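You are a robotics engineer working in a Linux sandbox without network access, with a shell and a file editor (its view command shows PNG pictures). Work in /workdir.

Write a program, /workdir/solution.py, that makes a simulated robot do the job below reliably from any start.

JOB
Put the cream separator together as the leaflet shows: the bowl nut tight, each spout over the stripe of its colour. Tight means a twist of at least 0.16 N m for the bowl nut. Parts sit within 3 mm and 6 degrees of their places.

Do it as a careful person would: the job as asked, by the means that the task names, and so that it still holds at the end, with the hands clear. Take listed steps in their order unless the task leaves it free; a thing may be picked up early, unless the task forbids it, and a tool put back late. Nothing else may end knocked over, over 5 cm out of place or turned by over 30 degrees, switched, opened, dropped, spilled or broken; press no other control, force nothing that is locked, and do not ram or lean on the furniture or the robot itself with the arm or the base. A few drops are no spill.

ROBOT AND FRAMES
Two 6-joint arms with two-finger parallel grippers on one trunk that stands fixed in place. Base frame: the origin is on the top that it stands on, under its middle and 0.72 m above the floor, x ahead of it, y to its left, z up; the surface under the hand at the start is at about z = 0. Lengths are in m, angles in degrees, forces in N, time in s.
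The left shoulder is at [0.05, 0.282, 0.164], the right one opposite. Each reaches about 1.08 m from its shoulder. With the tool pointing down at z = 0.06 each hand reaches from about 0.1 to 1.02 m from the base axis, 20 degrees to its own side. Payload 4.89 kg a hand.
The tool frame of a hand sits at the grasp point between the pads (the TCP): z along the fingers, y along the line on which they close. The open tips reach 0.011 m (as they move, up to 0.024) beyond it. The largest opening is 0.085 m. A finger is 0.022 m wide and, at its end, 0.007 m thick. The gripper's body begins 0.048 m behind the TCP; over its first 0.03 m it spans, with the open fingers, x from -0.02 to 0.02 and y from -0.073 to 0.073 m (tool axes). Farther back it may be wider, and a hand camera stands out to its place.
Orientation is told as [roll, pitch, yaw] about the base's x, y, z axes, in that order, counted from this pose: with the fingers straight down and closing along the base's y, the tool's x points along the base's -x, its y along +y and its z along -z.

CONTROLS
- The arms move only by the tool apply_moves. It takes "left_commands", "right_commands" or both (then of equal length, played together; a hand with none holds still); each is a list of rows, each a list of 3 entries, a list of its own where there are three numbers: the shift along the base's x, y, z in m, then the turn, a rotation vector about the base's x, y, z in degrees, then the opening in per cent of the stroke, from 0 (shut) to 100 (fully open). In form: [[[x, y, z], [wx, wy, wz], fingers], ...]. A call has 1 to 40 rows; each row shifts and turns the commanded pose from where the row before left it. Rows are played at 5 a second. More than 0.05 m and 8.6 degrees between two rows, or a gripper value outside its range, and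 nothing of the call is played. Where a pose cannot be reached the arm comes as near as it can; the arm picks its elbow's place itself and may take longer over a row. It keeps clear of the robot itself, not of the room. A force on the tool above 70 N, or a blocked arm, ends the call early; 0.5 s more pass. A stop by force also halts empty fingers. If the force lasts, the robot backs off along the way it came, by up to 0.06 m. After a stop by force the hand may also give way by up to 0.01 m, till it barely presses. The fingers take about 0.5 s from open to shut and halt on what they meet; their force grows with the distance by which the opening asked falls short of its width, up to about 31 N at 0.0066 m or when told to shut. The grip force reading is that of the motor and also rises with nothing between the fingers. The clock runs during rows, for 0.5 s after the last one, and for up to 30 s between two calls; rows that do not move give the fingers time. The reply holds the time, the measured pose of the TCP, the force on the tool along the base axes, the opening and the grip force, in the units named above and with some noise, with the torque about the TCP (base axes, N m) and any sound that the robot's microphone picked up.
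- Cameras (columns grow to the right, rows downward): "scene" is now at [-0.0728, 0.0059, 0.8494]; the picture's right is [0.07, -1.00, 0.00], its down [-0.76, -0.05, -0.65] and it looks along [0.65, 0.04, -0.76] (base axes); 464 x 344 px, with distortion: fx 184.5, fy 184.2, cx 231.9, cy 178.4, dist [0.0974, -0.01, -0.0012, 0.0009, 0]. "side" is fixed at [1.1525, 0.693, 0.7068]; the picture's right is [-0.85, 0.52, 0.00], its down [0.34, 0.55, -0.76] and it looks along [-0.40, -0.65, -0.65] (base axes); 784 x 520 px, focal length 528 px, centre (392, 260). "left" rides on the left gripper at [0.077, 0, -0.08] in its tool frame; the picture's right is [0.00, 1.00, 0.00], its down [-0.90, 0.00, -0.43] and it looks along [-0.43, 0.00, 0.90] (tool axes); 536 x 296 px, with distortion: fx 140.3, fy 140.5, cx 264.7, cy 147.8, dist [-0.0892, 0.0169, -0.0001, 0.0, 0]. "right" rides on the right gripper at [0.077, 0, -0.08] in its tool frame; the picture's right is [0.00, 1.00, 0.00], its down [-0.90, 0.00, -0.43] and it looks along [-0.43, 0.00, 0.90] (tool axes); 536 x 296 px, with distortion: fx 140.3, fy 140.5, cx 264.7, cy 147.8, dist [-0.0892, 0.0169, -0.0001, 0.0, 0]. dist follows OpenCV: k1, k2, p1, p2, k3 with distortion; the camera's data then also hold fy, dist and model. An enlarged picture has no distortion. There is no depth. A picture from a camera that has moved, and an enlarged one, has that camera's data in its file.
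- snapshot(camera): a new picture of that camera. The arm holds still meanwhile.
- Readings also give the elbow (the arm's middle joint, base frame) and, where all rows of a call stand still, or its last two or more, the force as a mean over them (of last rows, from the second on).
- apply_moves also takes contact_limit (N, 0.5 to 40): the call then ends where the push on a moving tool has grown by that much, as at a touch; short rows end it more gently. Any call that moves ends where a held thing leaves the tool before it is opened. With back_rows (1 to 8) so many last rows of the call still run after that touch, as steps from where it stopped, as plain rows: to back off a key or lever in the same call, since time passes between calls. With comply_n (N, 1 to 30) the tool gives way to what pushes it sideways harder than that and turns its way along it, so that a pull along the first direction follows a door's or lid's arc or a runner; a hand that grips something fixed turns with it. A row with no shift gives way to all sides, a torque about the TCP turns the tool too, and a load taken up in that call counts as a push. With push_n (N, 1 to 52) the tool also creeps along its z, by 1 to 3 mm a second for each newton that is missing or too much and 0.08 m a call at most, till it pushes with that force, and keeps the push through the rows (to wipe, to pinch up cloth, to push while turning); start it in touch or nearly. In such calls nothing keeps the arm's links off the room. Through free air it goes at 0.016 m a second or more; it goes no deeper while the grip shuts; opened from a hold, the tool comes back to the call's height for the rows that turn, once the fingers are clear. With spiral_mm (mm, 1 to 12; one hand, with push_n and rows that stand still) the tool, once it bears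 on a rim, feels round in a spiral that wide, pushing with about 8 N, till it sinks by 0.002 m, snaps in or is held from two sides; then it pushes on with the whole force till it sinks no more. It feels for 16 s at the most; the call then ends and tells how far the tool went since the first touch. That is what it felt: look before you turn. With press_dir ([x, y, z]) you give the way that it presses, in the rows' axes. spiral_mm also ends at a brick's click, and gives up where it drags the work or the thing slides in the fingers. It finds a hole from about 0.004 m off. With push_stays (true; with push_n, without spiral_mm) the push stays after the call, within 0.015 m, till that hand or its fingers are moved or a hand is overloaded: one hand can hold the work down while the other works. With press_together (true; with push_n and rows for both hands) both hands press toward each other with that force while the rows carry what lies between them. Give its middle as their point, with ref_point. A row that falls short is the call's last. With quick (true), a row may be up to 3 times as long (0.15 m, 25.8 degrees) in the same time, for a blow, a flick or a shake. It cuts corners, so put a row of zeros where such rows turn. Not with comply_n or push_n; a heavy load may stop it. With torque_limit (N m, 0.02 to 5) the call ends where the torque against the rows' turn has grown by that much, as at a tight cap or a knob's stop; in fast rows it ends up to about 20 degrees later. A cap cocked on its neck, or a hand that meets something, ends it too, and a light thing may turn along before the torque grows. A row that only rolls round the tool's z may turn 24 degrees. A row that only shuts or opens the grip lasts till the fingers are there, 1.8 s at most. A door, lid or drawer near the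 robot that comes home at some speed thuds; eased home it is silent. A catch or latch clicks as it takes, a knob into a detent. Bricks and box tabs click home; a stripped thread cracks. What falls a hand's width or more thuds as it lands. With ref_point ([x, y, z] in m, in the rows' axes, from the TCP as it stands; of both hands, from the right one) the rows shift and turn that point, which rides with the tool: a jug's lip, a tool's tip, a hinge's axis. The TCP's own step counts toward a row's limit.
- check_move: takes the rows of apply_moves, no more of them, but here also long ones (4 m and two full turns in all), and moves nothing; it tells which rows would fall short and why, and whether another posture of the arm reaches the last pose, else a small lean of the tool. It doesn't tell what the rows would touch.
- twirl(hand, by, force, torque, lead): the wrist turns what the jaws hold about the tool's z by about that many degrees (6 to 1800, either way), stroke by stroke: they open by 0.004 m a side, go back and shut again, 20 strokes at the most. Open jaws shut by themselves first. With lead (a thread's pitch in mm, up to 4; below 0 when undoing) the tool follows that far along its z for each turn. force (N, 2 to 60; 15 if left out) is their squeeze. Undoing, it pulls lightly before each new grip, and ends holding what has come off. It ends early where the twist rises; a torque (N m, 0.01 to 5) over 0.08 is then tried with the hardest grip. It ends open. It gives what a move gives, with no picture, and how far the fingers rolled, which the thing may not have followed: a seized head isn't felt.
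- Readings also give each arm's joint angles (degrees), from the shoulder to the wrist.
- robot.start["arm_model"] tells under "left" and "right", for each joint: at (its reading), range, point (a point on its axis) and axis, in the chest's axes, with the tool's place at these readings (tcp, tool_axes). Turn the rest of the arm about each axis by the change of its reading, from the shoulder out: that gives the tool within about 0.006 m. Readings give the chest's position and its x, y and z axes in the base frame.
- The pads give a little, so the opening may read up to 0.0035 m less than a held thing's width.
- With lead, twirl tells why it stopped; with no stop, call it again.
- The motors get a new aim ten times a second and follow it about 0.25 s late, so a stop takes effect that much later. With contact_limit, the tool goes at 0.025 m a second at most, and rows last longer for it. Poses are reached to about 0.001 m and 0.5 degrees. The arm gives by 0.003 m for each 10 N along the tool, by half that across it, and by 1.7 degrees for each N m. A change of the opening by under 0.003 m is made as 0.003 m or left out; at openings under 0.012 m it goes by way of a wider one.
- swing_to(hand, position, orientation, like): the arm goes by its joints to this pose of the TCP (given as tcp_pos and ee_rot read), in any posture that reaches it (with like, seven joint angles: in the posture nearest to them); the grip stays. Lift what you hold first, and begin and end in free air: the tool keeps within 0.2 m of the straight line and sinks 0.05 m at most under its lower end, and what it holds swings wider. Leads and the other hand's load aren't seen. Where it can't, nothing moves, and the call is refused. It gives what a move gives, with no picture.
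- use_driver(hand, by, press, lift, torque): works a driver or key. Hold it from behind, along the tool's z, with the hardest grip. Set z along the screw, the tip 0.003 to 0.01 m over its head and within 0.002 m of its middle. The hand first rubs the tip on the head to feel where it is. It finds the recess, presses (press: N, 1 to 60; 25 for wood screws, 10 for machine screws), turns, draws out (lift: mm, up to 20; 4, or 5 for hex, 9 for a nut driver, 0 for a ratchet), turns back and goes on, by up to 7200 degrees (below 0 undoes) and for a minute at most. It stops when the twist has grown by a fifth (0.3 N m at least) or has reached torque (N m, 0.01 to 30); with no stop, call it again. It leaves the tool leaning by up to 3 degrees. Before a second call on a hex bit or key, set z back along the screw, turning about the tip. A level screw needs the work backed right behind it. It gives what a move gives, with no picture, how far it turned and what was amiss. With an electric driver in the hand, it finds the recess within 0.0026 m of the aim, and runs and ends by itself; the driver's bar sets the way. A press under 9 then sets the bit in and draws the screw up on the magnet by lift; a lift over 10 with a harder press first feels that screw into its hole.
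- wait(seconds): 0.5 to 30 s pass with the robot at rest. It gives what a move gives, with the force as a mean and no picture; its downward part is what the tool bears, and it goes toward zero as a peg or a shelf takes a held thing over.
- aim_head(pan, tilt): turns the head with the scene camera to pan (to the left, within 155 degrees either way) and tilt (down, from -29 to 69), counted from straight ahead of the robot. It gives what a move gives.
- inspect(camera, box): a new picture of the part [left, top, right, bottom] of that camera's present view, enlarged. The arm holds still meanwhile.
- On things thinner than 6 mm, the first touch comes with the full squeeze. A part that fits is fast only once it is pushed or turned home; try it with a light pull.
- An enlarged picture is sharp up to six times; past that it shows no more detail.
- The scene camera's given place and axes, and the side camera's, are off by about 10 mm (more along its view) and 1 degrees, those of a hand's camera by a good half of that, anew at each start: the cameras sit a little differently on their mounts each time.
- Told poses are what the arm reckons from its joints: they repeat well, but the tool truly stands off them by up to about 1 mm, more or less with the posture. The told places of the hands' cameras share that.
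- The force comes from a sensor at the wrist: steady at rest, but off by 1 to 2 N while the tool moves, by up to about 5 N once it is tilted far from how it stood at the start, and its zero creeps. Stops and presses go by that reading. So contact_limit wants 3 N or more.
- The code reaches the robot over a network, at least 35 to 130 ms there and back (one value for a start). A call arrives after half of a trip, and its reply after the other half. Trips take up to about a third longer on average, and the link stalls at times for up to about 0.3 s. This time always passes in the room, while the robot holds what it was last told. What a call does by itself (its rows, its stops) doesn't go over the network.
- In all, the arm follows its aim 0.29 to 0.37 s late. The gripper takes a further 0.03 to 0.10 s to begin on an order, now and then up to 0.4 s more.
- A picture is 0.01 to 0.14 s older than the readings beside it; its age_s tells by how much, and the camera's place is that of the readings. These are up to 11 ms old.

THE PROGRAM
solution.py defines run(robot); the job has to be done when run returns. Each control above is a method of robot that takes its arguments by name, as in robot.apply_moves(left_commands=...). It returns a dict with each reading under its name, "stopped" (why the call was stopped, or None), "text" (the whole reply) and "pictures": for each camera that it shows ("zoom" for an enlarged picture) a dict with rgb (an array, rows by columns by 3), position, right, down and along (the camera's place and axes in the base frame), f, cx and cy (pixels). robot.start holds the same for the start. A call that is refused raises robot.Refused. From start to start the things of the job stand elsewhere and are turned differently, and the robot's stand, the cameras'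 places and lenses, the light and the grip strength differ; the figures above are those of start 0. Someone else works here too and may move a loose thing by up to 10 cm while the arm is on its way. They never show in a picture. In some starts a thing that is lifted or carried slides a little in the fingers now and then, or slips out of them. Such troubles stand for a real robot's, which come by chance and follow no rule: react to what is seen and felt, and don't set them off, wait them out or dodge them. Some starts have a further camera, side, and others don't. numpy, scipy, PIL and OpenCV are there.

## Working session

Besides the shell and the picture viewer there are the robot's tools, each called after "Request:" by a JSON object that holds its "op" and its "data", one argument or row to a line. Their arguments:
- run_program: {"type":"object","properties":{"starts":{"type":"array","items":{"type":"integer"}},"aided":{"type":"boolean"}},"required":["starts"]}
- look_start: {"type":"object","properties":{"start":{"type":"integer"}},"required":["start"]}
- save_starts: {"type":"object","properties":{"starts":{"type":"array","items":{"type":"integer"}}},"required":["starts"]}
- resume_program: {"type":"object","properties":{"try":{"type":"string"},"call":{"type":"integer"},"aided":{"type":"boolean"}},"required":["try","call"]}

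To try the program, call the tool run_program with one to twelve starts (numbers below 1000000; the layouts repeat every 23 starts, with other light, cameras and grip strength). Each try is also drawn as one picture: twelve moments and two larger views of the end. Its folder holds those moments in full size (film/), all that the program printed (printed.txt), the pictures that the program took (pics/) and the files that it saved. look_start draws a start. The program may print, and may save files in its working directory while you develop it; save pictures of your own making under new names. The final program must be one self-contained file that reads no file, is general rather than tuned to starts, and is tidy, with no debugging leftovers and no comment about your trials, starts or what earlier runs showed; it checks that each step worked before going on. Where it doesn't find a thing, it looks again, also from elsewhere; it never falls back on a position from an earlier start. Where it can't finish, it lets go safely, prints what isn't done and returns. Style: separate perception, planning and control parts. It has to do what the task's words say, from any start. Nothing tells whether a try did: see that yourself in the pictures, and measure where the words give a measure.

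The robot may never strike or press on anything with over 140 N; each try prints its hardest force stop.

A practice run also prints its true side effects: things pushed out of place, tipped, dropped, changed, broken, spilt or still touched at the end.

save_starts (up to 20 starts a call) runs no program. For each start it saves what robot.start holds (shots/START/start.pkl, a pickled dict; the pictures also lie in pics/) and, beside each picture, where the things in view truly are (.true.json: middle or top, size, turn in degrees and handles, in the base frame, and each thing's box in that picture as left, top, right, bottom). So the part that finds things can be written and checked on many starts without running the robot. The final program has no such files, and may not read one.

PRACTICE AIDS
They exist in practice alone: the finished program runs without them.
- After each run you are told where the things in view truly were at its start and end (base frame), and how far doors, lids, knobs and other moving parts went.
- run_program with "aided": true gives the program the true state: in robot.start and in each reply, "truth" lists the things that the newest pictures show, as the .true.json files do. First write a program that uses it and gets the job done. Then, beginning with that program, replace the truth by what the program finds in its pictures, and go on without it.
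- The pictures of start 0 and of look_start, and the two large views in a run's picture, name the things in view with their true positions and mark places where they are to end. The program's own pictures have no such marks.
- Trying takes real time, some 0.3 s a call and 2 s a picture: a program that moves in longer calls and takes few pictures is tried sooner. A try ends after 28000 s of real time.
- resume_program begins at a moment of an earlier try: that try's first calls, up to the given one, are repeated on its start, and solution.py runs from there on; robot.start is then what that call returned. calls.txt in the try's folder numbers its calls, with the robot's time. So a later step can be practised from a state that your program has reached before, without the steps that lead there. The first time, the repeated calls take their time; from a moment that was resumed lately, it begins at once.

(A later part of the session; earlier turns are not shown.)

```bash
cd /workdir && cat src/40_scene.py
```

```text
# --------------------------------------------------------------------------- perception: the scene

SEEN = 0.24
ENOUGH_EDGE = 25
STRIPE_WIDTH = 32
STRIPE_RINGS = ((0.0595, 0.063, 2), (0.058, 0.066, 1.5), (0.053, 0.0702, 0), (0.0505, 0.0702, 0))


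@dataclass(eq=False)
class Thing:
    """A thing where it was last seen. It is lost once a picture shows that it is no longer there.
    Its misses are the grips that failed: the points where the fingers shut, with the tool's axes."""
    kind: Kind
    pose: Pose
    lost: bool = False
    misses: list = field(default_factory=list)

    @property
    def solid(self):
        return self.kind.shape, self.pose

    @property
    def middle(self):
        return self.pose.out(self.kind.body.middle)

    @property
    def points(self):
        return self.pose.out(self.kind.shape.skin)

    def clashes(self, other):
        """Whether the two cannot both be where they are thought to be."""
        apart = gap(self.middle, other.middle)
        if apart < 0.012:
            return not (self.kind is stopper and other.kind is holder and self.pose.tilt < 10)
        return apart < 0.25 and other.kind.shape.distance(other.pose.into(self.pose.out(self.kind.body.skin))).min() < -0.0015

    @property
    def misses_here(self):
        return [miss for miss in self.misses if gap(miss.p, self.middle) < 0.04]


def hues(colours):
    logs = np.log(colours + 8)
    return logs[..., [0, 2]] - logs[..., [1]]


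def framing(views, point):
    return [view for view in views if view.frames(point, -15)] or views


def lying(shape, middle, direction, tilt):
    R = turn("z", direction) @ turn("y", tilt)
    return Pose(middle - R @ shape.middle, R)


def squared(kind, pose):
    """The same pose, with a turn about the part's own axis that does not depend on how it was found."""
    if kind.has_tube:
        return pose
    if pose.tilt < 45:
        return Pose(pose.p, between(UP, pose.axis))
    return Pose(pose.p, turn("z", heading(pose.axis)) @ turn("y", pose.tilt))


def rest_leeway(kind, pose):
    return spread((4, 4, 0.5), 0.5, 6) if pose.tilt > 45 else spread((4, 4, 1.2 * (kind is not dasher)), 0, 4 * kind.has_tube)


def hue_match(views, kind, pose, others):
    """How well the pictures show the colour of a kind of thing at a pose, from 0 to 1."""
    colours = np.vstack([np.zeros((0, 3)), *(view.colours(kind.shape, pose, others) for view in views)])
    off = np.linalg.norm(np.median(hues(colours), axis=0) - kind.hue) if len(colours) else 1.0
    return np.exp(-0.5 * (max(0.0, off - 0.12) / 0.14) ** 2)


def rated(views, kind, found, others=()):
    """A fit whose support also counts how well the colour matches, and that each piece is there."""
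    support, pose = found.support, found.pose
    for part in kind.shape.parts if len(kind.shape.pieces) > 1 else ():
        piece = fit(views, part, pose, spread(0.2), [(kind.shape, pose), *others], reach=0.0005)
        if piece.count > found.count / 5:
            support = min(support, np.sqrt(found.support * piece.support))
    return Fit(squared(kind, pose), support * hue_match(views, kind, pose, others), found.count)


def fit_standing(views, kind, rough):
    """The fit of an upright thing near a rough pose; of a spout, with the tube where the pictures show it."""
    leeway = rest_leeway(kind, rough)
    if kind.has_tube:
        place = fit(views, kind.body, rough, leeway, reach=0.004).pose.p
        rough = max((Pose(place, turn("z", yaw)) for yaw in range(0, 360, 2)),
                    key=lambda at: scan(views, kind.shape.parts[1], at, np.zeros((1, 3)), 0.003, [(kind.shape, at)])[0])
    return fit(views, kind.shape, rough, leeway, reach=0.004)


def find_leaflet(views):
    """The fit of the leaflet on its easel."""
    poses = [Pose((0.55, -0.35, -0.001), turn("z", yaw) @ turn("y", -29.3)) for yaw in range(-12, 13, 4)]
    shifts = lattice((0.12, 0.25, 0), 0.005)
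    scores = np.array([scan(views, LEAFLET, pose, shifts, 0.005) for pose in poses])
    k, j = np.unravel_index(scores.argmax(), scores.shape)
    poses = [Pose(poses[k].p + shifts[j], turn("z", yaw) @ poses[k].R) for yaw in range(-5, 6)]
    return locate(views, LEAFLET, poses, (0.02, 0.02, 0), spread((10, 10, 0), 0, 3))


def find_stripes(views, stand, solids):
    """The headings of the blue and the yellow stripe on the stand's red shoulder, or None."""
    outward = np.array([level(degrees) for degrees in range(360)])
    fading, blueness = np.zeros((2, 360)), np.zeros((2, 360))
    for view, (radius, height, slope) in product(views, STRIPE_RINGS):
        points, normals = stand.p + outward * radius + UP * height, unit(outward * slope + UP)
        shown = view.visible(points + normals * 0.001, normals, solids)
        shown &= (unit(view.camera.p - points) * normals).sum(1) > 0.2
        red, blue = hues(sample(view.rgb, view.project(points))).T
        blueness += [blue * shown, shown]
        for k in (1, 2, 3):
            both = np.roll(shown, k) & np.roll(shown, -k)
            fading += [(np.roll(red, k) - np.roll(red, -k)) * both, both]
    fading, blueness = (total / np.maximum(count, 1) for total, count in (fading, blueness))
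    sides = np.maximum([np.roll(fading, STRIPE_WIDTH // 2), -np.roll(fading, -STRIPE_WIDTH // 2)], 0)
    scores = np.sqrt(sides.prod(0))
    first = scores.argmax()
    second = (scores * (np.abs(wrap(np.arange(360) - first)) > STRIPE_WIDTH)).argmax()
    (less, yellow), (more, blue) = sorted((np.roll(blueness, 12 - k)[:25].mean(), k) for k in (first, second))
    return {milk_spout: blue, cream_spout: yellow} if scores[second] > 0.07 and more - less > 0.08 else None


def find_held(views, thing, tool, width, held_point, others):
    """The fit of a thing in the fingers, which may have slid there or turned about the held point.
    It has no support unless it lies against both pads."""
    frame, fits = Pose(tool.out(held_point), tool.R), []
    for span, swings in ((0.005, (-4, 0, 4)), (0.016, range(-30, 31, 6))):
        poses = [frame * Pose(R=turn("y", swing)) * frame.inverse() * thing.pose for swing in swings]
        found = locate(views, thing.kind.shape, poses, (span,) * 3, spread((3, 1.5, 3), (2.5, 5), 3), others, frame)
        skin = tool.into(found.pose.out(thing.kind.body.skin))
        found.support *= all(abs(pad.distance(skin).min()) < 0.003 for pad in finger_blocks(width)[:2])
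        fits.append(found)
        if found.support > 2 * SEEN:
            break
    return max(fits, key=lambda found: found.support)


class Scene:
    """What is known of the table: the loose things, the stack from the stand up, and what never moves."""

    def __init__(self):
        self.loose, self.stack, self.perches, self.furniture = [], [], [], {}
        self.board, self.spots, self.stripes = None, [], None

    def solids(self, *without):
        return self.perches + [thing.solid for thing in self.stack + self.loose if thing not in without]

    def without(self, thing):
        rest = copy(self)
        rest.loose = [other for other in self.loose if other is not thing]
        return rest

    def is_free(self, thing, but=None):
        """Whether a thing can be at its place: not in another one, and not under the furniture."""
        return not any(thing.clashes(other) for other in self.stack + self.loose if other is not but and not other.lost) and not any(
            shape.pieces[0][0].hides(pose.into([thing.middle]), pose.into(thing.middle + UP))[0] for shape, pose in self.furniture.items())

    def ground(self, points):
        """The height of the board or of the table under some points."""
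        return BOARD * (PLANK.distance(self.board.into(points) * [1, 1, 0] - UP * 0.001) < 0)

    def settled(self, middle, direction):
        """The pose in which the stopper comes to lie with its middle over a point."""
        poses = [lying(STOPPER, middle * [1, 1, 0], direction, tilt) for tilt in range(70, 104)]
        poses = [pose.raised((self.ground(points) - points[:, 2]).max()) for pose in poses for points in [pose.out(STOPPER.skin)]]
        return min(poses, key=lambda pose: pose.out(UP * STOPPER_BALANCE)[2])

    def fit_lying_stopper(self, views, rough, span, turns, others=()):
        """The fit of the stopper near a rough pose: on the board, on the table or across the board's edge."""
        for span, turns in ((span, turns), (0.003, (-3, 0, 3))):
            poses = [self.settled(rough.out(STOPPER.middle) + [ahead * span, 0, 0], heading(rough.axis) + turned)
                     for ahead in (-0.6, 0, 0.6) for turned in turns]
            found = locate(views, STOPPER, poses, (span, span, 0), rest_leeway(stopper, rough), others, step=span / 8)
            rough = found.pose
        return found

    def lacks(self, kind):
        return sum(thing.kind is kind for thing in self.loose + self.stack) < kind.count

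    def candidates(self, views, kind, region, heights=(), but=None):
        """The likeliest free places of a kind of thing in a region, the best first."""
        choices = [[Pose(UP * height)] for height in {kind.height, *heights}]
        if kind is stopper:
            choices = [[Pose()], [Pose(UP * BOARD)], [lying(STOPPER, UP * 0.015, direction, 84) for direction in range(0, 360, 15)]]
        found = []
        for rests in choices:
            wanted = kind.count + 5 + len(rests) // 3
            for rough in sweep(views, kind.body, rests, region, wanted, lambda pose: self.is_free(Thing(kind, pose), but)):
                near = framing(views, rough.out(kind.body.middle))
                if rough.tilt > 45:
                    one = self.fit_lying_stopper(near, rough, 0.016, (-6, 0, 6, 174, 180, 186))
                else:
                    one = fit_standing(near, kind, rough)
                found.append(rated(near, kind, one))
        return sorted(found, key=lambda one: -one.support)

    def add_loose(self, views, kinds, region):
        """Adds the things of some kinds that the pictures show and that are not known yet."""
        offers = [(found, kind) for kind in kinds if self.lacks(kind) for found in self.candidates(views, kind, region)]
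        for found, kind in sorted(offers, key=lambda offer: -offer[0].support):
            thing = Thing(kind, found.pose)
            if found.support > SEEN and self.lacks(kind) and self.is_free(thing):
                self.loose.append(thing)
                if kind.perch:
                    self.perches.append((kind.perch, Pose((*thing.pose.p[:2], BOARD))))

    def mark_stand(self, views, region):
        """Whether one of the pictures, which need not agree closely, shows the stand; it then begins the stack."""
        fits = [found for view in views for found in self.candidates([view], base, region)[:1] if found.count > 6 * ENOUGH_EDGE]
        best = max(fits, key=lambda found: found.support, default=None)
        if best and best.support > 1.3 * SEEN:
            self.stack = [Thing(base, Pose((*best.pose.p[:2], BOARD)))]
        return bool(self.stack)

    def mark_dasher(self, views, region):
        """Whether the pictures show the dasher in a region."""
        found = [found for found in self.candidates(views, dasher, region)[:1] if found.support > SEEN]
        if found:
            self.furniture[DASHER_BLADES] = found[0].pose
        return bool(found)

    def mark_leaflet(self, views):
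        """Whether the pictures show the leaflet standing."""
        found = views and find_leaflet(views)
        if found and found.support > SEEN:
            self.furniture[LEAFLET_ROOM] = found.pose
        return LEAFLET_ROOM in self.furniture

    def mark_board(self, views):
        """Finds the board round the stand, and keeps the arms off the clutter beside it and by the trunk."""
        self.board = locate(views, DRYING_BOARD, [self.stack[0].pose], (0.01, 0.01, 0), spread((2, 2, 0), 0, 0.2), self.solids()).pose
        self.furniture[DRYING_BOARD] = self.board.raised(TIP_FLOOR)
        self.spots = [spot for spot in self.board.p + lattice((0.5, 0.8, 0), 0.03) if self.ground(drum(spot, 0.05, 0)).all()]
        left = self.board.out(PLANK.high)[1] + 0.05
        for low, high in (((0.135, -0.19, 0), (0.33, 0.3, 0.125)), ((0.3, left, 0), (1.1, 1.2, 0.16))):
            self.furniture[Shape(Block(low, high), spacing=0.1)] = Pose()

    def confirm(self, views, thing, span=0.008):
        """Whether the pictures show a thing near its place, which is then set right; None if they can't tell."""
        kind, others = thing.kind, self.solids(thing)
        if thing.pose.tilt > 45:
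            found = self.fit_lying_stopper(views, thing.pose, span, (-8, -4, 0, 4, 8), others)
        else:
            found = locate(views, kind.shape, [thing.pose], (span, span, 0), rest_leeway(kind, thing.pose), others)
        if found.count < ENOUGH_EDGE:
            return None
        found = rated(views, kind, found, others)
        if found.support > SEEN:
            thing.pose = found.pose
        return bool(found.support > SEEN)

    def search(self, views, thing, region):
        """Whether the pictures show a lost thing somewhere in a region, where it is then taken to be."""
        best = Fit(thing.pose, SEEN, 0)
        for found in self.candidates(views, thing.kind, region, (0.0, BOARD), thing):
            there = replace(thing, pose=found.pose)
            found.support *= 0.7 ** len(there.misses_here)
            if found.support > best.support and self.is_free(there, thing):
                best = found
        thing.pose, thing.lost = best.pose, not best.count
        return not thing.lost

    def sight_stack(self, views, mouth, others):
        """Whether the pictures show the stack round a point near its place, which is then set right."""
        origin = self.stack[0].pose
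        shape = Shape(*((solid, origin.inverse() * thing.pose * place)
                        for thing in self.stack for solid, place in thing.kind.shape.pieces), spacing=0.02)
        found = locate(views, shape, [origin], (0.004, 0.004, 0), spread((1.5, 1.5, 0.7)), others, Pose(mouth))
        if found.count < ENOUGH_EDGE or found.support < SEEN:
            return False
        for thing in self.stack:
            thing.pose = thing.pose.shifted((found.pose.p - origin.p) * [1, 1, 0])
        return True

    def take_seat(self, views, thing, step):
        """Whether the pictures show a thing on its seat; it then joins the stack. Else it is taken to be
        where they show it, or lost."""
        kind, seat = thing.kind, self.seat(step)
        found = locate(views, kind.shape, [seat.raised(0.007)], (0.002, 0.002, 0.009),
                       spread((1.2, 1.2, 4), 4, 4 * kind.has_tube), self.solids(thing))
        pose, height = squared(kind, found.pose), found.pose.p[2] - seat.p[2]
        support = found.support * hue_match(views, kind, pose, self.solids(thing))
        thing.lost = support < SEEN or height < (-0.0018 if self.stack[-1].kind is kind else -0.005)
        thing.pose = seat if thing.lost else pose
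        askew = max(pose.tilt, abs(wrap(pose.yaw - seat.yaw)))
        if thing.lost or height > step.doubt or gap(pose.p, seat.p) > min(step.doubt, 0.003) or askew > 3.5:
            return False
        thing.pose = Pose(seat.p, turn("z", pose.yaw))
        self.loose.remove(thing)
        self.stack.append(thing)
        return True

    def seat(self, step):
        """The pose that a step's part is to end in."""
        onto = next(thing for thing in self.stack if thing.kind is step.onto)
        yaw = self.stripes[step.kind] if step.kind.has_tube else 0
        return Pose((*onto.pose.p[:2], self.stack[0].pose.p[2] + step.seat), turn("z", yaw))

    def part(self, step):
        """The loose thing that a step is to be done with, or None."""
        things = [thing for thing in self.loose if thing.kind is step.kind]
        return min(things, key=lambda thing: (thing.lost, gap(thing.pose.p, self.stack[0].pose.p)), default=None)

    def ahead(self, step):
        """The scene as it will be when a step's turn has come."""
        later = copy(self)
        later.stack = list(self.stack)
        for earlier in STEPS[len(self.stack) - 1:STEPS.index(step)]:
            later = later.without(later.part(earlier))
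            later.stack.append(Thing(earlier.kind, later.seat(earlier)))
        return later
```

```bash
cd /workdir && cat src/50_arm.py src/55_room.py src/60_plan.py
```

```text
# --------------------------------------------------------------------------- planning: the arms

SPARE_REACH = 0.008
ACROSS = 55


class Arm:
    """The kinematics of one arm with its elbow up, measured off the robot's own model. Its berth is
    the extra room that its links are given."""

    def __init__(self, model, chest):
        point, axis = np.array(model["point"]) + chest, np.array(model["axis"])
        self.root, side = point[0], axis[1]
        centre = point[5] + axis[5] * ((point[6] - point[5]) @ axis[5])
        flat = point - np.outer((point - self.root) @ side, side)
        self.upper, self.fore = np.linalg.norm(flat[3] - flat[1]), np.linalg.norm(flat[4] - flat[3])
        self.upper_offset, self.fore_offset, self.offset = (np.array([point[1], point[3], centre]) - self.root) @ side
        self.wrist = np.linalg.norm(centre - point[5])
        self.hand = np.linalg.norm(np.array(model["tcp"]) + chest - centre)
        self.roll_range = model["range"][6][1] - 5
        self.berth = 0.0

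    def bearing(self, tool):
        """The heading of the arm's plane with the tool at that pose."""
        centre = tool.p - tool.axis * self.hand - self.root
        return heading(centre) - np.degrees(np.arcsin(np.clip(self.offset / np.hypot(*centre[:2]), -1, 1)))

    def posture(self, tool):
        """The links as (one end, other end, radius), the wrist's roll and the reach that is left."""
        bearing = self.bearing(tool)
        out, side = level(bearing), level(bearing + 90)
        centre = tool.p - tool.axis * self.hand
        across = np.cross(tool.axis, side)
        forward = unit(across)
        wrist = centre - forward * self.wrist
        target = wrist - side * self.offset - self.root
        span = np.linalg.norm(target)
        natural = np.linalg.norm(across) > 0.4 and span > 0.3 and -bearing * np.sign(self.root[1]) < ACROSS
        spare = self.upper + self.fore - span if natural else -1.0
        opening = np.arccos(np.clip((self.upper ** 2 + span ** 2 - self.fore ** 2) / (2 * self.upper * span), -1, 1))
        rise = np.arctan2(target[2], target @ out) + opening
        elbow = self.root + self.upper * (out * np.cos(rise) + UP * np.sin(rise))
        inner = side * np.sign(self.offset)
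        bulge = elbow - 0.025 * unit(elbow - self.root) + side * self.upper_offset
        cuff = self.root + target + side * self.fore_offset
        links = [(self.root + side * self.upper_offset, elbow + side * self.upper_offset, 0.056),
                 (bulge + inner * 0.01, bulge - inner * 0.02, 0.080),
                 (elbow + side * self.upper_offset + inner * 0.02, elbow, 0.062),
                 (elbow + side * self.fore_offset, cuff, 0.045),
                 (cuff, cuff, 0.066),
                 (self.root + target - inner * 0.02, wrist, 0.047),
                 (wrist - forward * 0.02, centre, 0.047),
                 (centre - tool.axis * 0.02, tool.p - tool.axis * 0.125, 0.047)]
        roll = np.degrees(np.arctan2(-tool.R[:, 1] @ forward, tool.R[:, 1] @ np.cross(forward, tool.axis)))
        return links, roll, spare

    def strain(self, tool):
        """A cost for a pose that grows as the arm nears the end of its reach or of its roll."""
        _, roll, spare = self.posture(tool)
        if spare < SPARE_REACH or abs(roll) > self.roll_range - 8:
            return np.inf
        return max(0.0, 1 - spare / 0.05) * 2 + (roll / self.roll_range) ** 4

    def glide(self, a, b, shift=0.045, swing=8.0):
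        """Tool poses after a up to b, turning the way round that the wrist's range allows."""
        ends = np.array([tool_angles(a.R), tool_angles(b.R)])
        for angles, tool in zip(ends, (a, b)):
            straight = self.bearing(tool) + self.posture(tool)[1]
            angles[0] = straight + wrap(angles[0] - straight)
        turning = np.linalg.norm(ends[1] - ends[0])
        count = max(1, int(np.ceil(max(np.linalg.norm(b.p - a.p) / shift, turning / swing) - 1e-9)))
        return [Pose(a.p + (b.p - a.p) * s, tool_axes(*(ends[0] + (ends[1] - ends[0]) * s)))
                for s in np.arange(1, count + 1) / count]
# --------------------------------------------------------------------------- planning: free space

CLOSE, WIDE = 0.002, 0.014
TRAVEL_FLOOR = 0.10


@lru_cache(maxsize=None)
def gripper_points(millimetres):
    """Points on the gripper at an opening, each with the room that it needs beyond that of the pads."""
    blocks = finger_blocks(millimetres * MM) + HOUSING
    skins = [block.surface(0.005 if k < 4 else 0.009)[0] for k, block in enumerate(blocks)]
    needs = [np.full(len(skin), 0.0 if k < 4 else 0.002 if k < 11 else 0.005) for k, skin in enumerate(skins)]
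    return np.vstack(skins), np.concatenate(needs)


def link_balls(links):
    """Balls, as centres and radii, that fill an arm's links."""
    chains = [np.linspace(a, b, int(np.linalg.norm(b - a) / 0.025) + 2) for a, b, _ in links]
    return np.vstack(chains), np.concatenate([np.full(len(chain), link[2]) for chain, link in zip(chains, links)])


def load_points(shape, held):
    """Some points on a shape that is held at a pose in the tool's frame."""
    return held.out(shape.skin[::len(shape.skin) // 500 + 1])


class Room:
    """What one arm has to keep clear of: solids as (shape, pose), the table top and the other arm's links.
    It travels above all that stands loose on the table, since that may have been moved."""

    def __init__(self, arm, solids, other):
        self.arm, self.solids, self.other = arm, solids, link_balls(other)

    def _clearance(self, points, needs, enough, floor):
        least = min(enough, (points[:, 2] - needs).min() - floor)
        low, high = points.min(0) - needs.max() - enough, points.max(0) + needs.max() + enough
        for shape, pose in self.solids:
            if least < 0:
                break
            middle = pose.out(shape.middle)
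            if (middle > low - shape.radius).all() and (middle < high + shape.radius).all():
                inside = pose.into(points)
                reach = (needs + least)[:, None]
                near = ((inside > shape.bounds.low - reach) & (inside < shape.bounds.high + reach)).all(1)
                if near.any():
                    least = min(least, (shape.distance(inside[near]) - needs[near]).min())
        return least

    def arm_room(self, tool, enough=CLOSE):
        """The least free space round the arm's links; -1 if the arm can't be there."""
        links, roll, spare = self.arm.posture(tool)
        if spare < SPARE_REACH or abs(roll) > self.arm.roll_range:
            return -1.0
        centres, radii = link_balls(links)
        apart = np.linalg.norm(centres[:, None] - self.other[0], axis=2) - radii[:, None] - self.other[1]
        return self._clearance(centres, radii + self.arm.berth, enough, BOARD) if apart.min() > WIDE else -1.0

    def clearance(self, tool, width, load=None, enough=WIDE, floor=TIP_FLOOR):
        """The least free space round the gripper and the points that it carries; -1 if the arm can't be there."""
        if self.arm_room(tool) < CLOSE:
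            return -1.0
        points, needs = gripper_points(round(width / MM))
        if load is not None:
            points, needs = np.vstack([points, load]), np.pad(needs, (0, len(load)))
        return self._clearance(tool.out(points), needs, enough, floor)

    def roomy(self, tool, width, load=None, margin=WIDE):
        """Whether the hand can travel through a pose."""
        return self.clearance(tool, width, load, margin, TRAVEL_FLOOR) >= margin

    def hover(self, tool, width, is_good, way=UP):
        """The nearest good pose on a free straight way off a pose, or None."""
        for far in np.arange(0.008, 0.25, 0.008):
            there = tool.shifted(way * far)
            if self.clearance(there, width, None, CLOSE) < CLOSE:
                break
            if far > 0.03 and is_good(there):
                return there
        return None

    def above(self, tool, widths, load):
        """The lowest pose at or over a pose through which the hand can travel with its fingers at these widths."""
        poses = (tool.raised(rise) for rise in np.arange(0, 0.25, 0.008))
        return next((at for at in poses if all(self.roomy(at, width, load, WIDE - 0.002) for width in widths)), None)

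    def passable(self, a, b, width, load):
        """Whether the straight way between two poses is free; its start is taken for granted."""
        path = self.arm.glide(a, b, 0.018, 8.0)
        return all(self.roomy(tool, width, load, WIDE - 0.003) for tool in path[::-4] + path)

    def route(self, a, b, width, load=None):
        """The corners of a short free way from a to b, or None."""
        nodes = [end.raised(rise) for end in (a, b) for rise in (0.04, 0.09, 0.15, 0.23)]
        halfway = self.arm.glide(a, b)
        for tool, (pull, inward), height in product((a, halfway[len(halfway) // 2], b), ((0.08, 0), (0.2, 0), (0.15, 0.12)),
                                                    (0.2, 0.3, 0.42)):
            shift = -level(self.arm.bearing(tool)) * pull - [0, inward * np.sign(self.arm.root[1]), 0]
            nodes.append(Pose([*(tool.p + shift)[:2], height], tool.R))
        if self.passable(a, b, width, load):
            return [b]
        nodes = [b, a] + [node for node in nodes if self.roomy(node, width, load)]
        queue, came = [(0.0, 0.0, 1, 1)], {}
        while queue:
            _, cost, k, last = heapq.heappop(queue)
            if k in came or (k != last and not self.passable(nodes[last], nodes[k], width, load)):
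                continue
            came[k] = last
            if k == 0:
                corners = []
                while k != 1:
                    corners, k = [nodes[k], *corners], came[k]
                return corners
            for j in set(range(len(nodes))) - set(came):
                further = cost + np.linalg.norm(nodes[j].p - nodes[k].p) + 0.05
                heapq.heappush(queue, (further + np.linalg.norm(nodes[j].p - b.p), further, j, k))
        return None

    def vantage(self, camera, target, distance, turned, pitch):
        """A free pose of the open hand from which its camera looks down on the target, and how far it
        leans for that; or None. The hand is turned so far from the arm's bearing, and pitched to look aslant."""
        bearing = self.arm.bearing(Pose(target, DOWN))
        for lean, sideways in [(0, 0), *product((12, 24, 36), (0, -50, 50))]:
            R = spin(level(bearing + sideways - 90) * np.radians(lean)) @ tool_axes(bearing + turned, pitch)
            tool = Pose(target - R @ (turn("y", -15) @ UP * distance + camera.p), R)
            if self.roomy(tool, STROKE):
                return tool, lean
        return None
# --------------------------------------------------------------------------- planning: grips and transfers

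OTHER = {"left": "right", "right": "left"}
EASY, CHANCY = 0.7, 1.5
PARKS = {"left": Pose((0.45, 0.32, 0.43), DOWN), "right": Pose((0.45, -0.29, 0.43), DOWN)}


@dataclass
class Stop:
    """A pose of the tool at a part, and the pose off it where its free travel ends and begins.
    The part has some drop left from there."""
    tool: Pose
    hover: Pose
    drop: float = 0.0
    cost: float = 0.0


@dataclass
class Transfer:
    """How a hand takes a thing from a start to a goal, which is a step's seat if a step is given.
    The hold is the tool's pose in the thing's frame. The risk grows as the pick leaves less room and reach."""
    side: str
    grip: Grip
    point: np.ndarray
    hold: Pose
    pick: Stop
    place: Stop
    start: Pose
    goal: Pose
    step: Step
    risk: float


class Planner:
    """Chooses hands, grips and poses. While one hand works, the other is taken to be at its stand."""

    def __init__(self, scene, arms, stands=PARKS):
        self.scene, self.arms, self.stands = scene, arms, stands

    def beside(self, side, tool):
        """A planner for the time that one hand stays at a pose."""
        return Planner(self.scene, self.arms, {**self.stands, side: tool})

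    def room(self, side, without=None, plus=()):
        other = self.stands[OTHER[side]]
        solids = self.scene.solids(without) + [*self.scene.furniture.items(), (OPEN_HAND, other), *plus]
        return Room(self.arms[side], solids, self.arms[OTHER[side]].posture(other)[0])

    def stop(self, side, thing, grip, pose, hold, drop=0.0):
        """The stop at which the hand takes or leaves a thing that is at a pose, or None. It may leave it
        up to some drop higher, where the fingers have room."""
        bare, full = self.room(side, thing), self.room(side, thing, [(thing.kind.shape, pose)])
        for rise in np.arange(0, drop + 1e-6, 0.002):
            tool = (pose * hold).raised(rise)
            if all(bare.clearance(tool, width, None, CLOSE) >= CLOSE for width in (grip.opening, grip.width)):
                break
        else:
            return None
        load = load_points(thing.kind.shape, hold.inverse())
        hover = bare.hover(tool, grip.opening, lambda at: bare.roomy(at, grip.width, load) and full.roomy(at, grip.opening))
        tight = 2 - (bare.clearance(tool.raised(0.006), grip.opening, None, 0.01) + bare.arm_room(tool, 0.01)) / 0.01
        return hover and Stop(tool, hover, rise, 2 * tight + 20 * rise)

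    @staticmethod
    def holds(kind, final, spacing):
        """Ways to hold a kind of thing as (cost, grip, pitch, its holds all round)."""
        for rank, grip in enumerate(kind.grips):
            for (order, pitch), wall in product(enumerate(grip.pitches), (1, -1) if grip.radius else (1,)):
                holds = [grip.tool(azimuth, pitch, wall) for azimuth in range(0, 360, spacing)
                         if not kind.has_tube or abs(wrap(azimuth + 90 * wall)) > 40]
                if grip.fits or not final:
                    yield 1.5 * rank + 0.2 * order, grip, pitch, holds

    @staticmethod
    def misgiving(thing, tool, point):
        """A cost for a grip that is like those that have missed the thing."""
        return sum(2 * (gap(miss.p, tool.out(point)) < 0.015) + 2 * (np.trace(miss.R.T @ tool.R) > 2.3) for miss in thing.misses_here)

    def transfer(self, thing, start, goal, step=None):
        """The best way to take a thing from a start to a goal in one grip, or None."""
        return self._transfer(thing, start, goal, step, 15) or self._transfer(thing, start, goal, step, 6)

    def _transfer(self, thing, start, goal, step, spacing):
        queue, ways, stops = [], [], {}
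        for side, (cost, grip, pitch, holds) in product(self.arms, list(self.holds(thing.kind, step, spacing))):
            arm, screw = self.arms[side], step.screw if step else 0
            picks = [arm.strain(start * hold) + self.misgiving(thing, start * hold, grip.point(pitch)) for hold in holds]
            places = [arm.strain(goal * hold) if arm.posture(goal * hold)[1] - screw > -arm.roll_range else np.inf
                      for hold in holds]
            for (i, first), (j, second) in product(enumerate(picks), enumerate(places)):
                if first + second < np.inf and (i == j or not thing.kind.has_tube and goal.tilt < 45):
                    turning = np.arccos(np.clip((start * holds[i]).R[:, 1] @ (goal * holds[j]).R[:, 1], -1, 1))
                    queue.append((cost + first + second + 0.15 * turning, len(ways), i, j, False))
            ways.append((side, grip, pitch, holds))
        heapq.heapify(queue)
        routes = 0
        while queue and routes < 6:
            cost, way, i, j, checked = heapq.heappop(queue)
            side, grip, pitch, holds = ways[way]
            for key, pose, drop in (((way, i, 0), start, 0.0), ((way, j, 1), goal, grip.drop)):
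                if key not in stops:
                    stops[key] = self.stop(side, thing, grip, pose, holds[key[1]], drop)
                if not stops[key]:
                    break
            else:
                pick, place = stops[way, i, 0], stops[way, j, 1]
                if not checked:
                    heapq.heappush(queue, (cost + pick.cost + place.cost, way, i, j, True))
                    continue
                routes += 1
                if self.room(side, thing).route(pick.hover, place.hover, grip.width,
                                                load_points(thing.kind.shape, holds[i].inverse())):
                    turned = goal * holds[j] * holds[i].inverse()
                    return Transfer(side, grip, grip.point(pitch), holds[i], pick, place, start, turned, step,
                                    pick.cost + self.arms[side].strain(pick.tool))
        return None

    def free_rests(self, thing):
        """Poses in which a thing can be set down: on a free perch, and on the board at a few spots with the
        most room round them."""
        for shape, perch in self.scene.perches:
            rest = Pose((*perch.p[:2], thing.kind.height))
            if shape is thing.kind.perch is RAILS and self.scene.is_free(Thing(thing.kind, rest), thing):
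                yield rest
        others = self.scene.solids(thing)
        spots = np.array(self.scene.spots)
        room = np.min([shape.distance(pose.into(spots + UP * 0.012)) for shape, pose in others], axis=0)
        far = np.linalg.norm(spots - self.scene.stack[0].pose.p + [0.1, 0, 0], axis=1)
        chosen = []
        for spot in spots[np.argsort(0.2 * far - np.minimum(room, thing.kind.shape.radius + 0.02))]:
            if len(chosen) < 7 and all(gap(spot, other) > 0.08 for other in chosen):
                chosen.append(spot)
        for spot, direction in product(chosen, (180, 90, 270, 0) if thing.kind.has_tube or thing.kind is stopper else (0,)):
            pose = Pose(spot, turn("z", direction))
            if thing.kind is stopper:
                pose = self.scene.settled(spot, direction)
            points = pose.out(thing.kind.shape.skin)
            if min(shape.distance(at.into(points)).min() for shape, at in others) > 0.008:
                yield pose

    def fitting(self, thing, step, start=None):
        """The way to take a thing to its seat in one grip when its step's turn has come, or None."""
        then = self.scene.ahead(step)
        return Planner(then, self.arms).transfer(thing, start or thing.pose, then.seat(step), step)

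    def relay(self, thing, step, risk=np.inf):
        """The way to move a thing to a place from which it can be fitted with less than some risk, or None."""
        best = None
        for rest in self.free_rests(thing):
            then = self.fitting(thing, step, start=rest)
            first = then and then.risk < risk and self.transfer(thing, thing.pose, rest)
            if first:
                best, risk = first, then.risk
            if risk < EASY:
                break
        return best

    def clearing(self, thing, step):
        """A neighbour that keeps the hands from a thing and the way to move it aside, or None."""
        near = [other for other in self.scene.loose if other is not thing and not other.lost and other.kind.grips
                and gap(other.middle, thing.middle) < 0.16]
        for other in sorted(near, key=lambda other: (other.kind.perch is not None, gap(other.middle, thing.middle))):
            scene = self.scene.without(other)
            then, moved = Planner(scene, self.arms), Thing(other.kind, other.pose)
            if then.fitting(thing, step):
                scene.loose.append(moved)
                own = next(later for later in STEPS[STEPS.index(step):] if later.kind is other.kind)
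                for moved.pose in self.free_rests(other):
                    way = then.fitting(thing, step) and then.fitting(moved, own) and self.transfer(other, other.pose, moved.pose)
                    if way:
                        return other, way
        return None

    def refuge(self, thing, way, hover):
        """The way to set down a thing that is held at a hover: where it was taken from if that is on the board,
        or else elsewhere."""
        origin = [way.start] * bool(way.start.p[2] < 0.04 and self.scene.ground(way.start.out(thing.kind.body.skin)).all())
        room, load = self.room(way.side, thing), load_points(thing.kind.shape, way.hold.inverse())
        for rest, turned in product([*origin, *self.free_rests(thing)], (0, 45, -45, 90, -90, 135, -135, 180)):
            goal = rest if thing.kind.has_tube else rest * Pose(R=turn("z", turned))
            place = self.stop(way.side, thing, way.grip, goal, way.hold, way.grip.drop)
            if place and room.route(hover, place.hover, way.grip.width, load):
                return replace(way, place=place, goal=goal, step=None)
        return None

    def tightening(self, nut_thing, hood_thing):
        """The hand that holds the hood, its stop there and the other hand's stop at the nut; or None."""
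        options = []
        for side, arm in self.arms.items():
            nut_hold = nut.grips[0].tool(self.arms[OTHER[side]].bearing(Pose(nut_thing.pose.p, DOWN)), 0)
            lowest = (Pose(nut_thing.pose.p) * nut_hold).raised(-NUT_RUN)
            room = self.beside(OTHER[side], lowest).room(side, None, [(TURNING_HAND, lowest)])
            for azimuth, pitch in product(range(0, 360, 6), HOOD_HOLD.pitches):
                tool = Pose(hood_thing.pose.p) * HOOD_HOLD.tool(azimuth, pitch)
                if arm.strain(tool) < np.inf and room.clearance(tool, STROKE, None, CLOSE) >= CLOSE:
                    options.append((arm.strain(tool) - 100 * room.arm_room(tool, 0.02), side, tool, nut_hold))
        for _, side, tool, nut_hold in sorted(options, key=lambda option: option[0]):
            room, then = self.room(side), self.beside(side, tool)
            ways = (unit(UP - tool.axis * slant) for slant in (0, 0.7))
            hover = next(filter(None, (room.hover(tool, STROKE, lambda at: room.roomy(at, STROKE), way) for way in ways)), None)
            turner = hover and then.stop(OTHER[side], nut_thing, nut.grips[0], Pose(nut_thing.pose.p), nut_hold)
            if turner and room.route(PARKS[side], hover, STROKE) and then.room(OTHER[side]).route(
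                    PARKS[OTHER[side]], turner.hover, nut.grips[0].opening):
                return side, Stop(tool, hover), turner
        return None
```

```bash
cd /workdir && cat src/70_hand.py src/75_crew.py
```

```text
# --------------------------------------------------------------------------- control: one hand

TOUCH = 4.0


class Trouble(Exception):
    """Something went otherwise than planned."""


class Hand:
    """An arm with its gripper and camera. While it holds a thing, held is that thing's pose in the tool's frame.
    Its haven is where its last free travel ended."""

    def __init__(self, robot, side, readings):
        self.robot, self.side, self.readings = robot, side, readings
        self.arm = Arm(readings["arm_model"][side], np.array(readings["chest position"]))
        self.lens = readings["pictures"][side]
        self.told_camera = self.pose.inverse() * View(self.lens).told
        self.mount, self.opening, self.haven = Pose(), STROKE, self.pose
        self.thing = self.held = self.way = None

    def reading(self, name):
        return np.array(self.readings[f"{self.side}_{name}"])

    @property
    def pose(self):
        turned = Rotation.from_euler("xyz", self.reading("ee_rot"), degrees=True).as_matrix()
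        return Pose(self.reading("tcp_pos"), turned @ DOWN)

    @property
    def width(self):
        return float(self.reading("gripper_width"))

    @property
    def load(self):
        return load_points(self.thing.kind.shape, self.held) if self.thing else None

    def call(self, control, **arguments):
        try:
            reply = getattr(self.robot, control)(**arguments)
        except self.robot.Refused as refusal:
            raise Trouble(f"the robot refused {control}: {refusal}") from refusal
        self.readings.update(reply)
        if self.thing:
            self.thing.pose = self.pose * self.held
        return reply

    def send(self, poses, **limits):
        rows = [[(b.p - a.p).tolist(), Rotation.from_matrix(b.R @ a.R.T).as_rotvec(degrees=True).tolist(),
                 100 * self.opening / STROKE] for a, b in zip(poses, poses[1:])]
        return self.call("apply_moves", **{f"{self.side}_commands": rows}, **limits)

    @property
    def leans(self):
        return any("leant" in line and self.side in line for line in self.readings["text"].splitlines())

    def shy_back(self, poses):
        """Goes back along the poses that the hand came by, and gives the arm a wider berth from now on."""
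        reached = int(np.argmin([self.pose.apart(pose) for pose in poses]))
        self.send([self.pose, *self.path(poses[reached::-1], 0.05, 0)[:40]])
        self.arm.berth += 0.005

    def play(self, path, **limits):
        """Moves through the poses of a path, one to a row. Returns whether a limit ended it."""
        poses = [self.pose, *path]
        for first in range(0, len(path), 40):
            leant, stretch = self.leans, poses[first:first + 41]
            reply = self.send(stretch, **limits)
            if self.thing and not self.grips(self.way.grip, 0.005):
                self.thing.lost, self.thing = True, None
                raise Trouble("it slipped out of the fingers")
            if self.leans and not leant:
                self.shy_back(stretch)
                raise Trouble(f"the {self.side} arm brushed against something")
            if reply["stopped"] and limits and "asked" in reply["stopped"]:
                return True
            if reply["stopped"] or "out of reach" in reply["text"]:
                raise Trouble(f"the {self.side} arm stopped short: {reply['stopped'] or 'out of reach'}")
        return False

    def path(self, goals, step, pause):
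        """The poses along straight lines from goal to goal, with some rows at rest at each corner."""
        path = [self.pose]
        for goal in goals:
            path += path[-1:] * pause * (len(path) > 1) + self.arm.glide(path[-1], goal, step)
        return path[1:] + path[-1:]

    def go(self, *goals, step=0.045):
        self.play(self.path(goals, step, 2))

    def feel(self, *goals):
        """Moves slowly, and returns whether it touched something on its way."""
        return self.play(self.path(goals, 0.005, 1), contact_limit=TOUCH)

    def rise(self, height):
        self.go(self.pose.raised(height), step=0.02)

    def roll(self, degrees, lead=0.0, step=20, **limits):
        """Turns about the upright, rising by a lead for each turn. Returns whether a limit ended it."""
        start, count = self.pose, int(abs(degrees) / step - 1e-6) + 1
        path = [Pose(start.p + UP * lead * turned / 360, turn("z", turned) @ start.R)
                for turned in np.linspace(0, degrees, count + 1)[1:]]
        return self.play(path, **limits)

    def fingers(self, opening):
        if opening != self.opening:
            self.opening = opening
            self.play([self.pose])

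    def grips(self, grip, tolerance=0.003):
        """Whether the fingers stand as they do on a part in that grip."""
        return max(0.0015, grip.width - tolerance - 0.001) < self.width < grip.width + tolerance

    @property
    def twist(self):
        """The torque with which the tool is turned back about the upright."""
        return float(self.reading("moment")[2])

    def pictures(self, *groups):
        """An enlarged picture of each group of points that is in the camera's view."""
        views = []
        for points in groups:
            q = (self.pose * self.told_camera * self.mount).into(points)
            flat, (k1, k2) = q[:, :2] / np.maximum(q[:, 2:], 0.02), self.lens.get("dist", (0, 0))[:2]
            square = np.minimum((flat ** 2).sum(1, keepdims=True), 5)
            uv = flat * (1 + k1 * square + k2 * square ** 2) * self.lens["f"] + [self.lens["cx"], self.lens["cy"]]
            size = np.shape(self.lens["rgb"])[1::-1]
            low, high = np.clip(uv.min(0) - 5, 0, size), np.clip(uv.max(0) + 6, 0, size)
            if (high - low).min() >= 10 and q[:, 2].max() > 0.02:
                reply = self.call("inspect", camera=self.side, box=[int(x) for x in (*low, *high)])
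                views.append(View(reply["pictures"]["zoom"], self.mount, self.pose, self.width))
        return views
# --------------------------------------------------------------------------- control: travelling and looking

SHOULDER_LOOKOUTS = (Pose((0.34, -0.15, 0.38), tool_axes(-100, 12)), Pose((0.36, -0.2, 0.36), tool_axes(-60, 0)))
LEAFLET_LOOKOUTS = (Pose((0.62, -0.28, 0.38), tool_axes(165, 15)), Pose((0.68, -0.22, 0.36), tool_axes(150, 20)))
BY_SHOULDER = Block((0.14, -0.42, 0.1), (0.30, -0.1, 0.16))
BY_LEAFLET = Block((0.35, -0.75, 0), (0.7, 0.1, 0.28))
TABLE = Block((0.46, -0.68, 0), (1.04, 0.55, 0.05))
STRIPS = (("right", -0.30, -0.44), ("right", -0.12, -0.12), ("left", 0.06, 0.06), ("left", 0.33, 0.33))
TILES = ((0.64, 0.34, 5, (0.62, 0.80)), (0.84, 0.30, 20, (0.90,)))
CALIBRATION = ((0, 0.27), (-120, 0.17), (0, 0.16), (120, 0.17), (160, 0.25))


class Crew:
    """The two hands on their ways through free space."""

    def __init__(self, robot, scene):
        readings = dict(robot.start)
        self.hands = {side: Hand(robot, side, readings) for side in OTHER}
        self.planner = Planner(scene, {side: hand.arm for side, hand in self.hands.items()})

    def travel(self, hand, goal, opening=None):
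        """Takes a hand to a pose, or as low over it as there is room. Returns whether there was a way."""
        other = self.hands[OTHER[hand.side]]
        room, load = self.planner.beside(other.side, other.pose).room(hand.side, hand.thing), hand.load
        width = opening or hand.width
        end = room.above(goal, {width}, load)
        for origin in (hand.pose, hand.haven) if gap(hand.pose.p, hand.haven.p) < 0.05 else (hand.pose,):
            start = room.above(origin, {hand.width, width}, load)
            corners = start and end and room.route(start, end, width, load)
            if corners:
                if hand.pose.apart(start) > 0.001:
                    hand.go(start, step=0.02)
                hand.fingers(opening or hand.opening)
                hand.go(*corners)
                hand.haven = end
                return True
        return False

    def is_parked(self, side):
        return np.linalg.norm(self.hands[side].pose.p - PARKS[side].p) < 0.005

    def park(self, side):
        return self.is_parked(side) or self.travel(self.hands[side], PARKS[side])

    def bring(self, side, goal, opening=STROKE):
        """Parks the other hand and takes this one to a pose. Returns whether there was a way."""
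        return self.park(OTHER[side]) and self.travel(self.hands[side], goal, opening)


class Scout:
    """Takes the pictures that keep the scene up to date."""

    def __init__(self, crew, scene):
        self.crew, self.scene = crew, scene

    def views_from(self, side, lookout, *groups):
        return self.crew.hands[side].pictures(*groups) if self.crew.bring(side, lookout) else []

    def views_of(self, points, target, distance, turned, sides=OTHER, pitch=0):
        """A picture of some points, by the hand that looks down best on a target; none if neither gets there."""
        offers = []
        for side in sides:
            vantage = self.crew.planner.room(side).vantage(self.crew.hands[side].told_camera, target, distance, turned, pitch)
            if vantage:
                offers.append((vantage[1] + 15 * self.crew.is_parked(side), side, vantage[0]))
        views = (self.views_from(side, tool, points) for _, side, tool in sorted(offers))
        return next(filter(None, views), [])

    def survey(self, offset=0.0):
        """Pictures of the whole table, for each hand."""
        views = {side: [] for side in OTHER}
        for (side, y, strip), (x, z, pitch, tiles) in product(STRIPS, TILES):
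            groups = [Block((tile - 0.11, strip - 0.19, 0), (tile + 0.11, strip + 0.19, 0.05)).corners for tile in tiles]
            views[side] += self.views_from(side, Pose((x, y + offset, z), tool_axes(0, pitch)), *groups)
        return views

    def find_furniture(self):
        """Finds what stands in the right arm's way, and returns the pictures of the dasher and of the leaflet."""
        dasher_views, leaflet_views = [], []
        for lookout in SHOULDER_LOOKOUTS:
            dasher_views += self.views_from("right", lookout, BY_SHOULDER.corners)
            if self.scene.mark_dasher(dasher_views, BY_SHOULDER):
                break
        for lookout in LEAFLET_LOOKOUTS:
            leaflet_views += self.views_from("right", lookout, BY_LEAFLET.corners)
            if self.scene.mark_leaflet(leaflet_views):
                return dasher_views, leaflet_views
        raise Trouble("the leaflet does not stand in sight, and may lie on the parts")

    def calibrate(self, hand):
        """Finds how a hand's camera sits, from pictures of the stand; returns those."""
        stand, views = self.scene.stack[0], []
        points = drum(stand.pose.p - UP * 0.005, 0.085, 0.09)
        for turned, distance in CALIBRATION:
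            views += self.views_of(points, stand.pose.p + UP * 0.07, distance, turned, [hand.side])
        if len(views) < 3:
            raise Trouble(f"the {hand.side} hand cannot look at the stand from all sides")
        hand.mount, stand.pose = calibrate(views, BASE, stand.pose, hand.mount)
        return views

    def take_stock(self):
        """Finds the furniture, the stand with its stripes, and the parts."""
        scene, hands = self.scene, self.crew.hands
        for hand in hands.values():
            hand.rise(0.39 - hand.pose.p[2])
        dasher_views, leaflet_views = self.find_furniture()
        views = {side: [] for side in OTHER}
        for offset in (0.0, 0.05):
            views = {side: views[side] + more for side, more in self.survey(offset).items()}
            if scene.mark_stand(views["left"] + views["right"], TABLE):
                break
        else:
            raise Trouble("the stand is not in sight")
        close = self.calibrate(hands["left"]) + self.calibrate(hands["right"])
        for side, group in (*views.items(), ("right", dasher_views + leaflet_views)):
            for view in group:
                view.mount(hands[side].mount)
        scene.mark_dasher(dasher_views, BY_SHOULDER)
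        scene.mark_leaflet(leaflet_views)
        scene.add_loose(views["left"] + views["right"], ON_BOARD, TABLE)
        scene.mark_board(views["left"] + views["right"])
        scene.add_loose(views["left"] + views["right"], [stopper], Block(scene.board.p + PLANK.low - [0.09, 0, 0], scene.board.p + PLANK.high))
        scene.stripes = find_stripes(close, scene.stack[0].pose, scene.solids())
        for turned in (60, -60, 150):
            if not scene.stripes:
                close += self.views_of(scene.stack[0].points, scene.stack[0].middle, 0.2, turned)
                scene.stripes = find_stripes(close, scene.stack[0].pose, scene.solids())
        if not scene.stripes:
            raise Trouble("the stripes on the stand cannot be made out")

    def find(self, thing):
        """Looks for a lost thing: round its last place from several sides, then all over the table."""
        spot, views = thing.middle * [1, 1, 0], []
        near = Block(spot - [0.14, 0.14, 0], spot + [0.14, 0.14, 0.05])
        for turned in (0, 120, -120):
            views += self.views_of(near.corners, spot, 0.3, turned)
            if len(views) > 1 and self.scene.search(views, thing, near):
                return
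        self.scene.search(sum(self.survey().values(), views), thing, TABLE)

    def is_seated(self, thing, step, hand=None):
        """Whether pictures show a thing on its seat; it then counts to the stack. A hand that has just set it
        there looks first."""
        seat = self.scene.seat(step)
        points = seat.out(thing.kind.shape.skin)
        points = np.vstack([points, points + UP * 0.01])
        views = hand.pictures(points) if hand else []
        if views and self.scene.take_seat(views, thing, step):
            return True
        for turned in (90, -90, 0):
            thing.pose, thing.lost = seat, True
            views += self.views_of(points, seat.out(thing.kind.shape.middle), 0.22, turned, pitch=25)
            if len(views) > 1 and self.scene.take_seat(views, thing, step):
                return True
        return False

    def recover(self, step):
        """Looks for the things that are lost or were never seen. Returns whether the step's part has fallen
        onto its seat; one of several alike is looked for on the table first."""
        if self.scene.lacks(step.kind):
            self.scene.add_loose(sum(self.survey(0.05).values(), []), [step.kind], TABLE)
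        for thing in [thing for thing in self.scene.loose if thing.lost]:
            by_seat = thing.kind is step.kind and gap(thing.pose.p, self.scene.seat(step).p) < 0.04
            if by_seat and thing.kind.count > 1:
                self.find(thing)
            if by_seat and thing.lost and self.is_seated(thing, step):
                return True
            if thing.lost:
                self.find(thing)
        return False

    def check(self, hand, thing):
        """Sets a thing's place right by a close picture; it must still be there."""
        if self.scene.confirm(hand.pictures(thing.points), thing) is False:
            thing.lost = True
            raise Trouble(f"the {thing.kind.name} is not where it was")

    def check_round(self, hand, thing):
        """Makes sure, from where a hand is, that the things round a thing have not been moved."""
        views = hand.pictures(drum(thing.middle * [1, 1, 0], 0.18, 0.05))
        for other in self.scene.loose:
            if other is not thing and not other.lost and gap(other.middle, thing.middle) < 0.19:
                place = other.pose
                if self.scene.confirm(views, other) is False and self.scene.confirm(hand.pictures(other.points), other) is False:
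                    other.lost = True
                    self.find(other)
                    raise Trouble(f"the {other.kind.name} has been moved")
                if gap(other.pose.p, place.p) < 0.004:
                    other.pose = place
```

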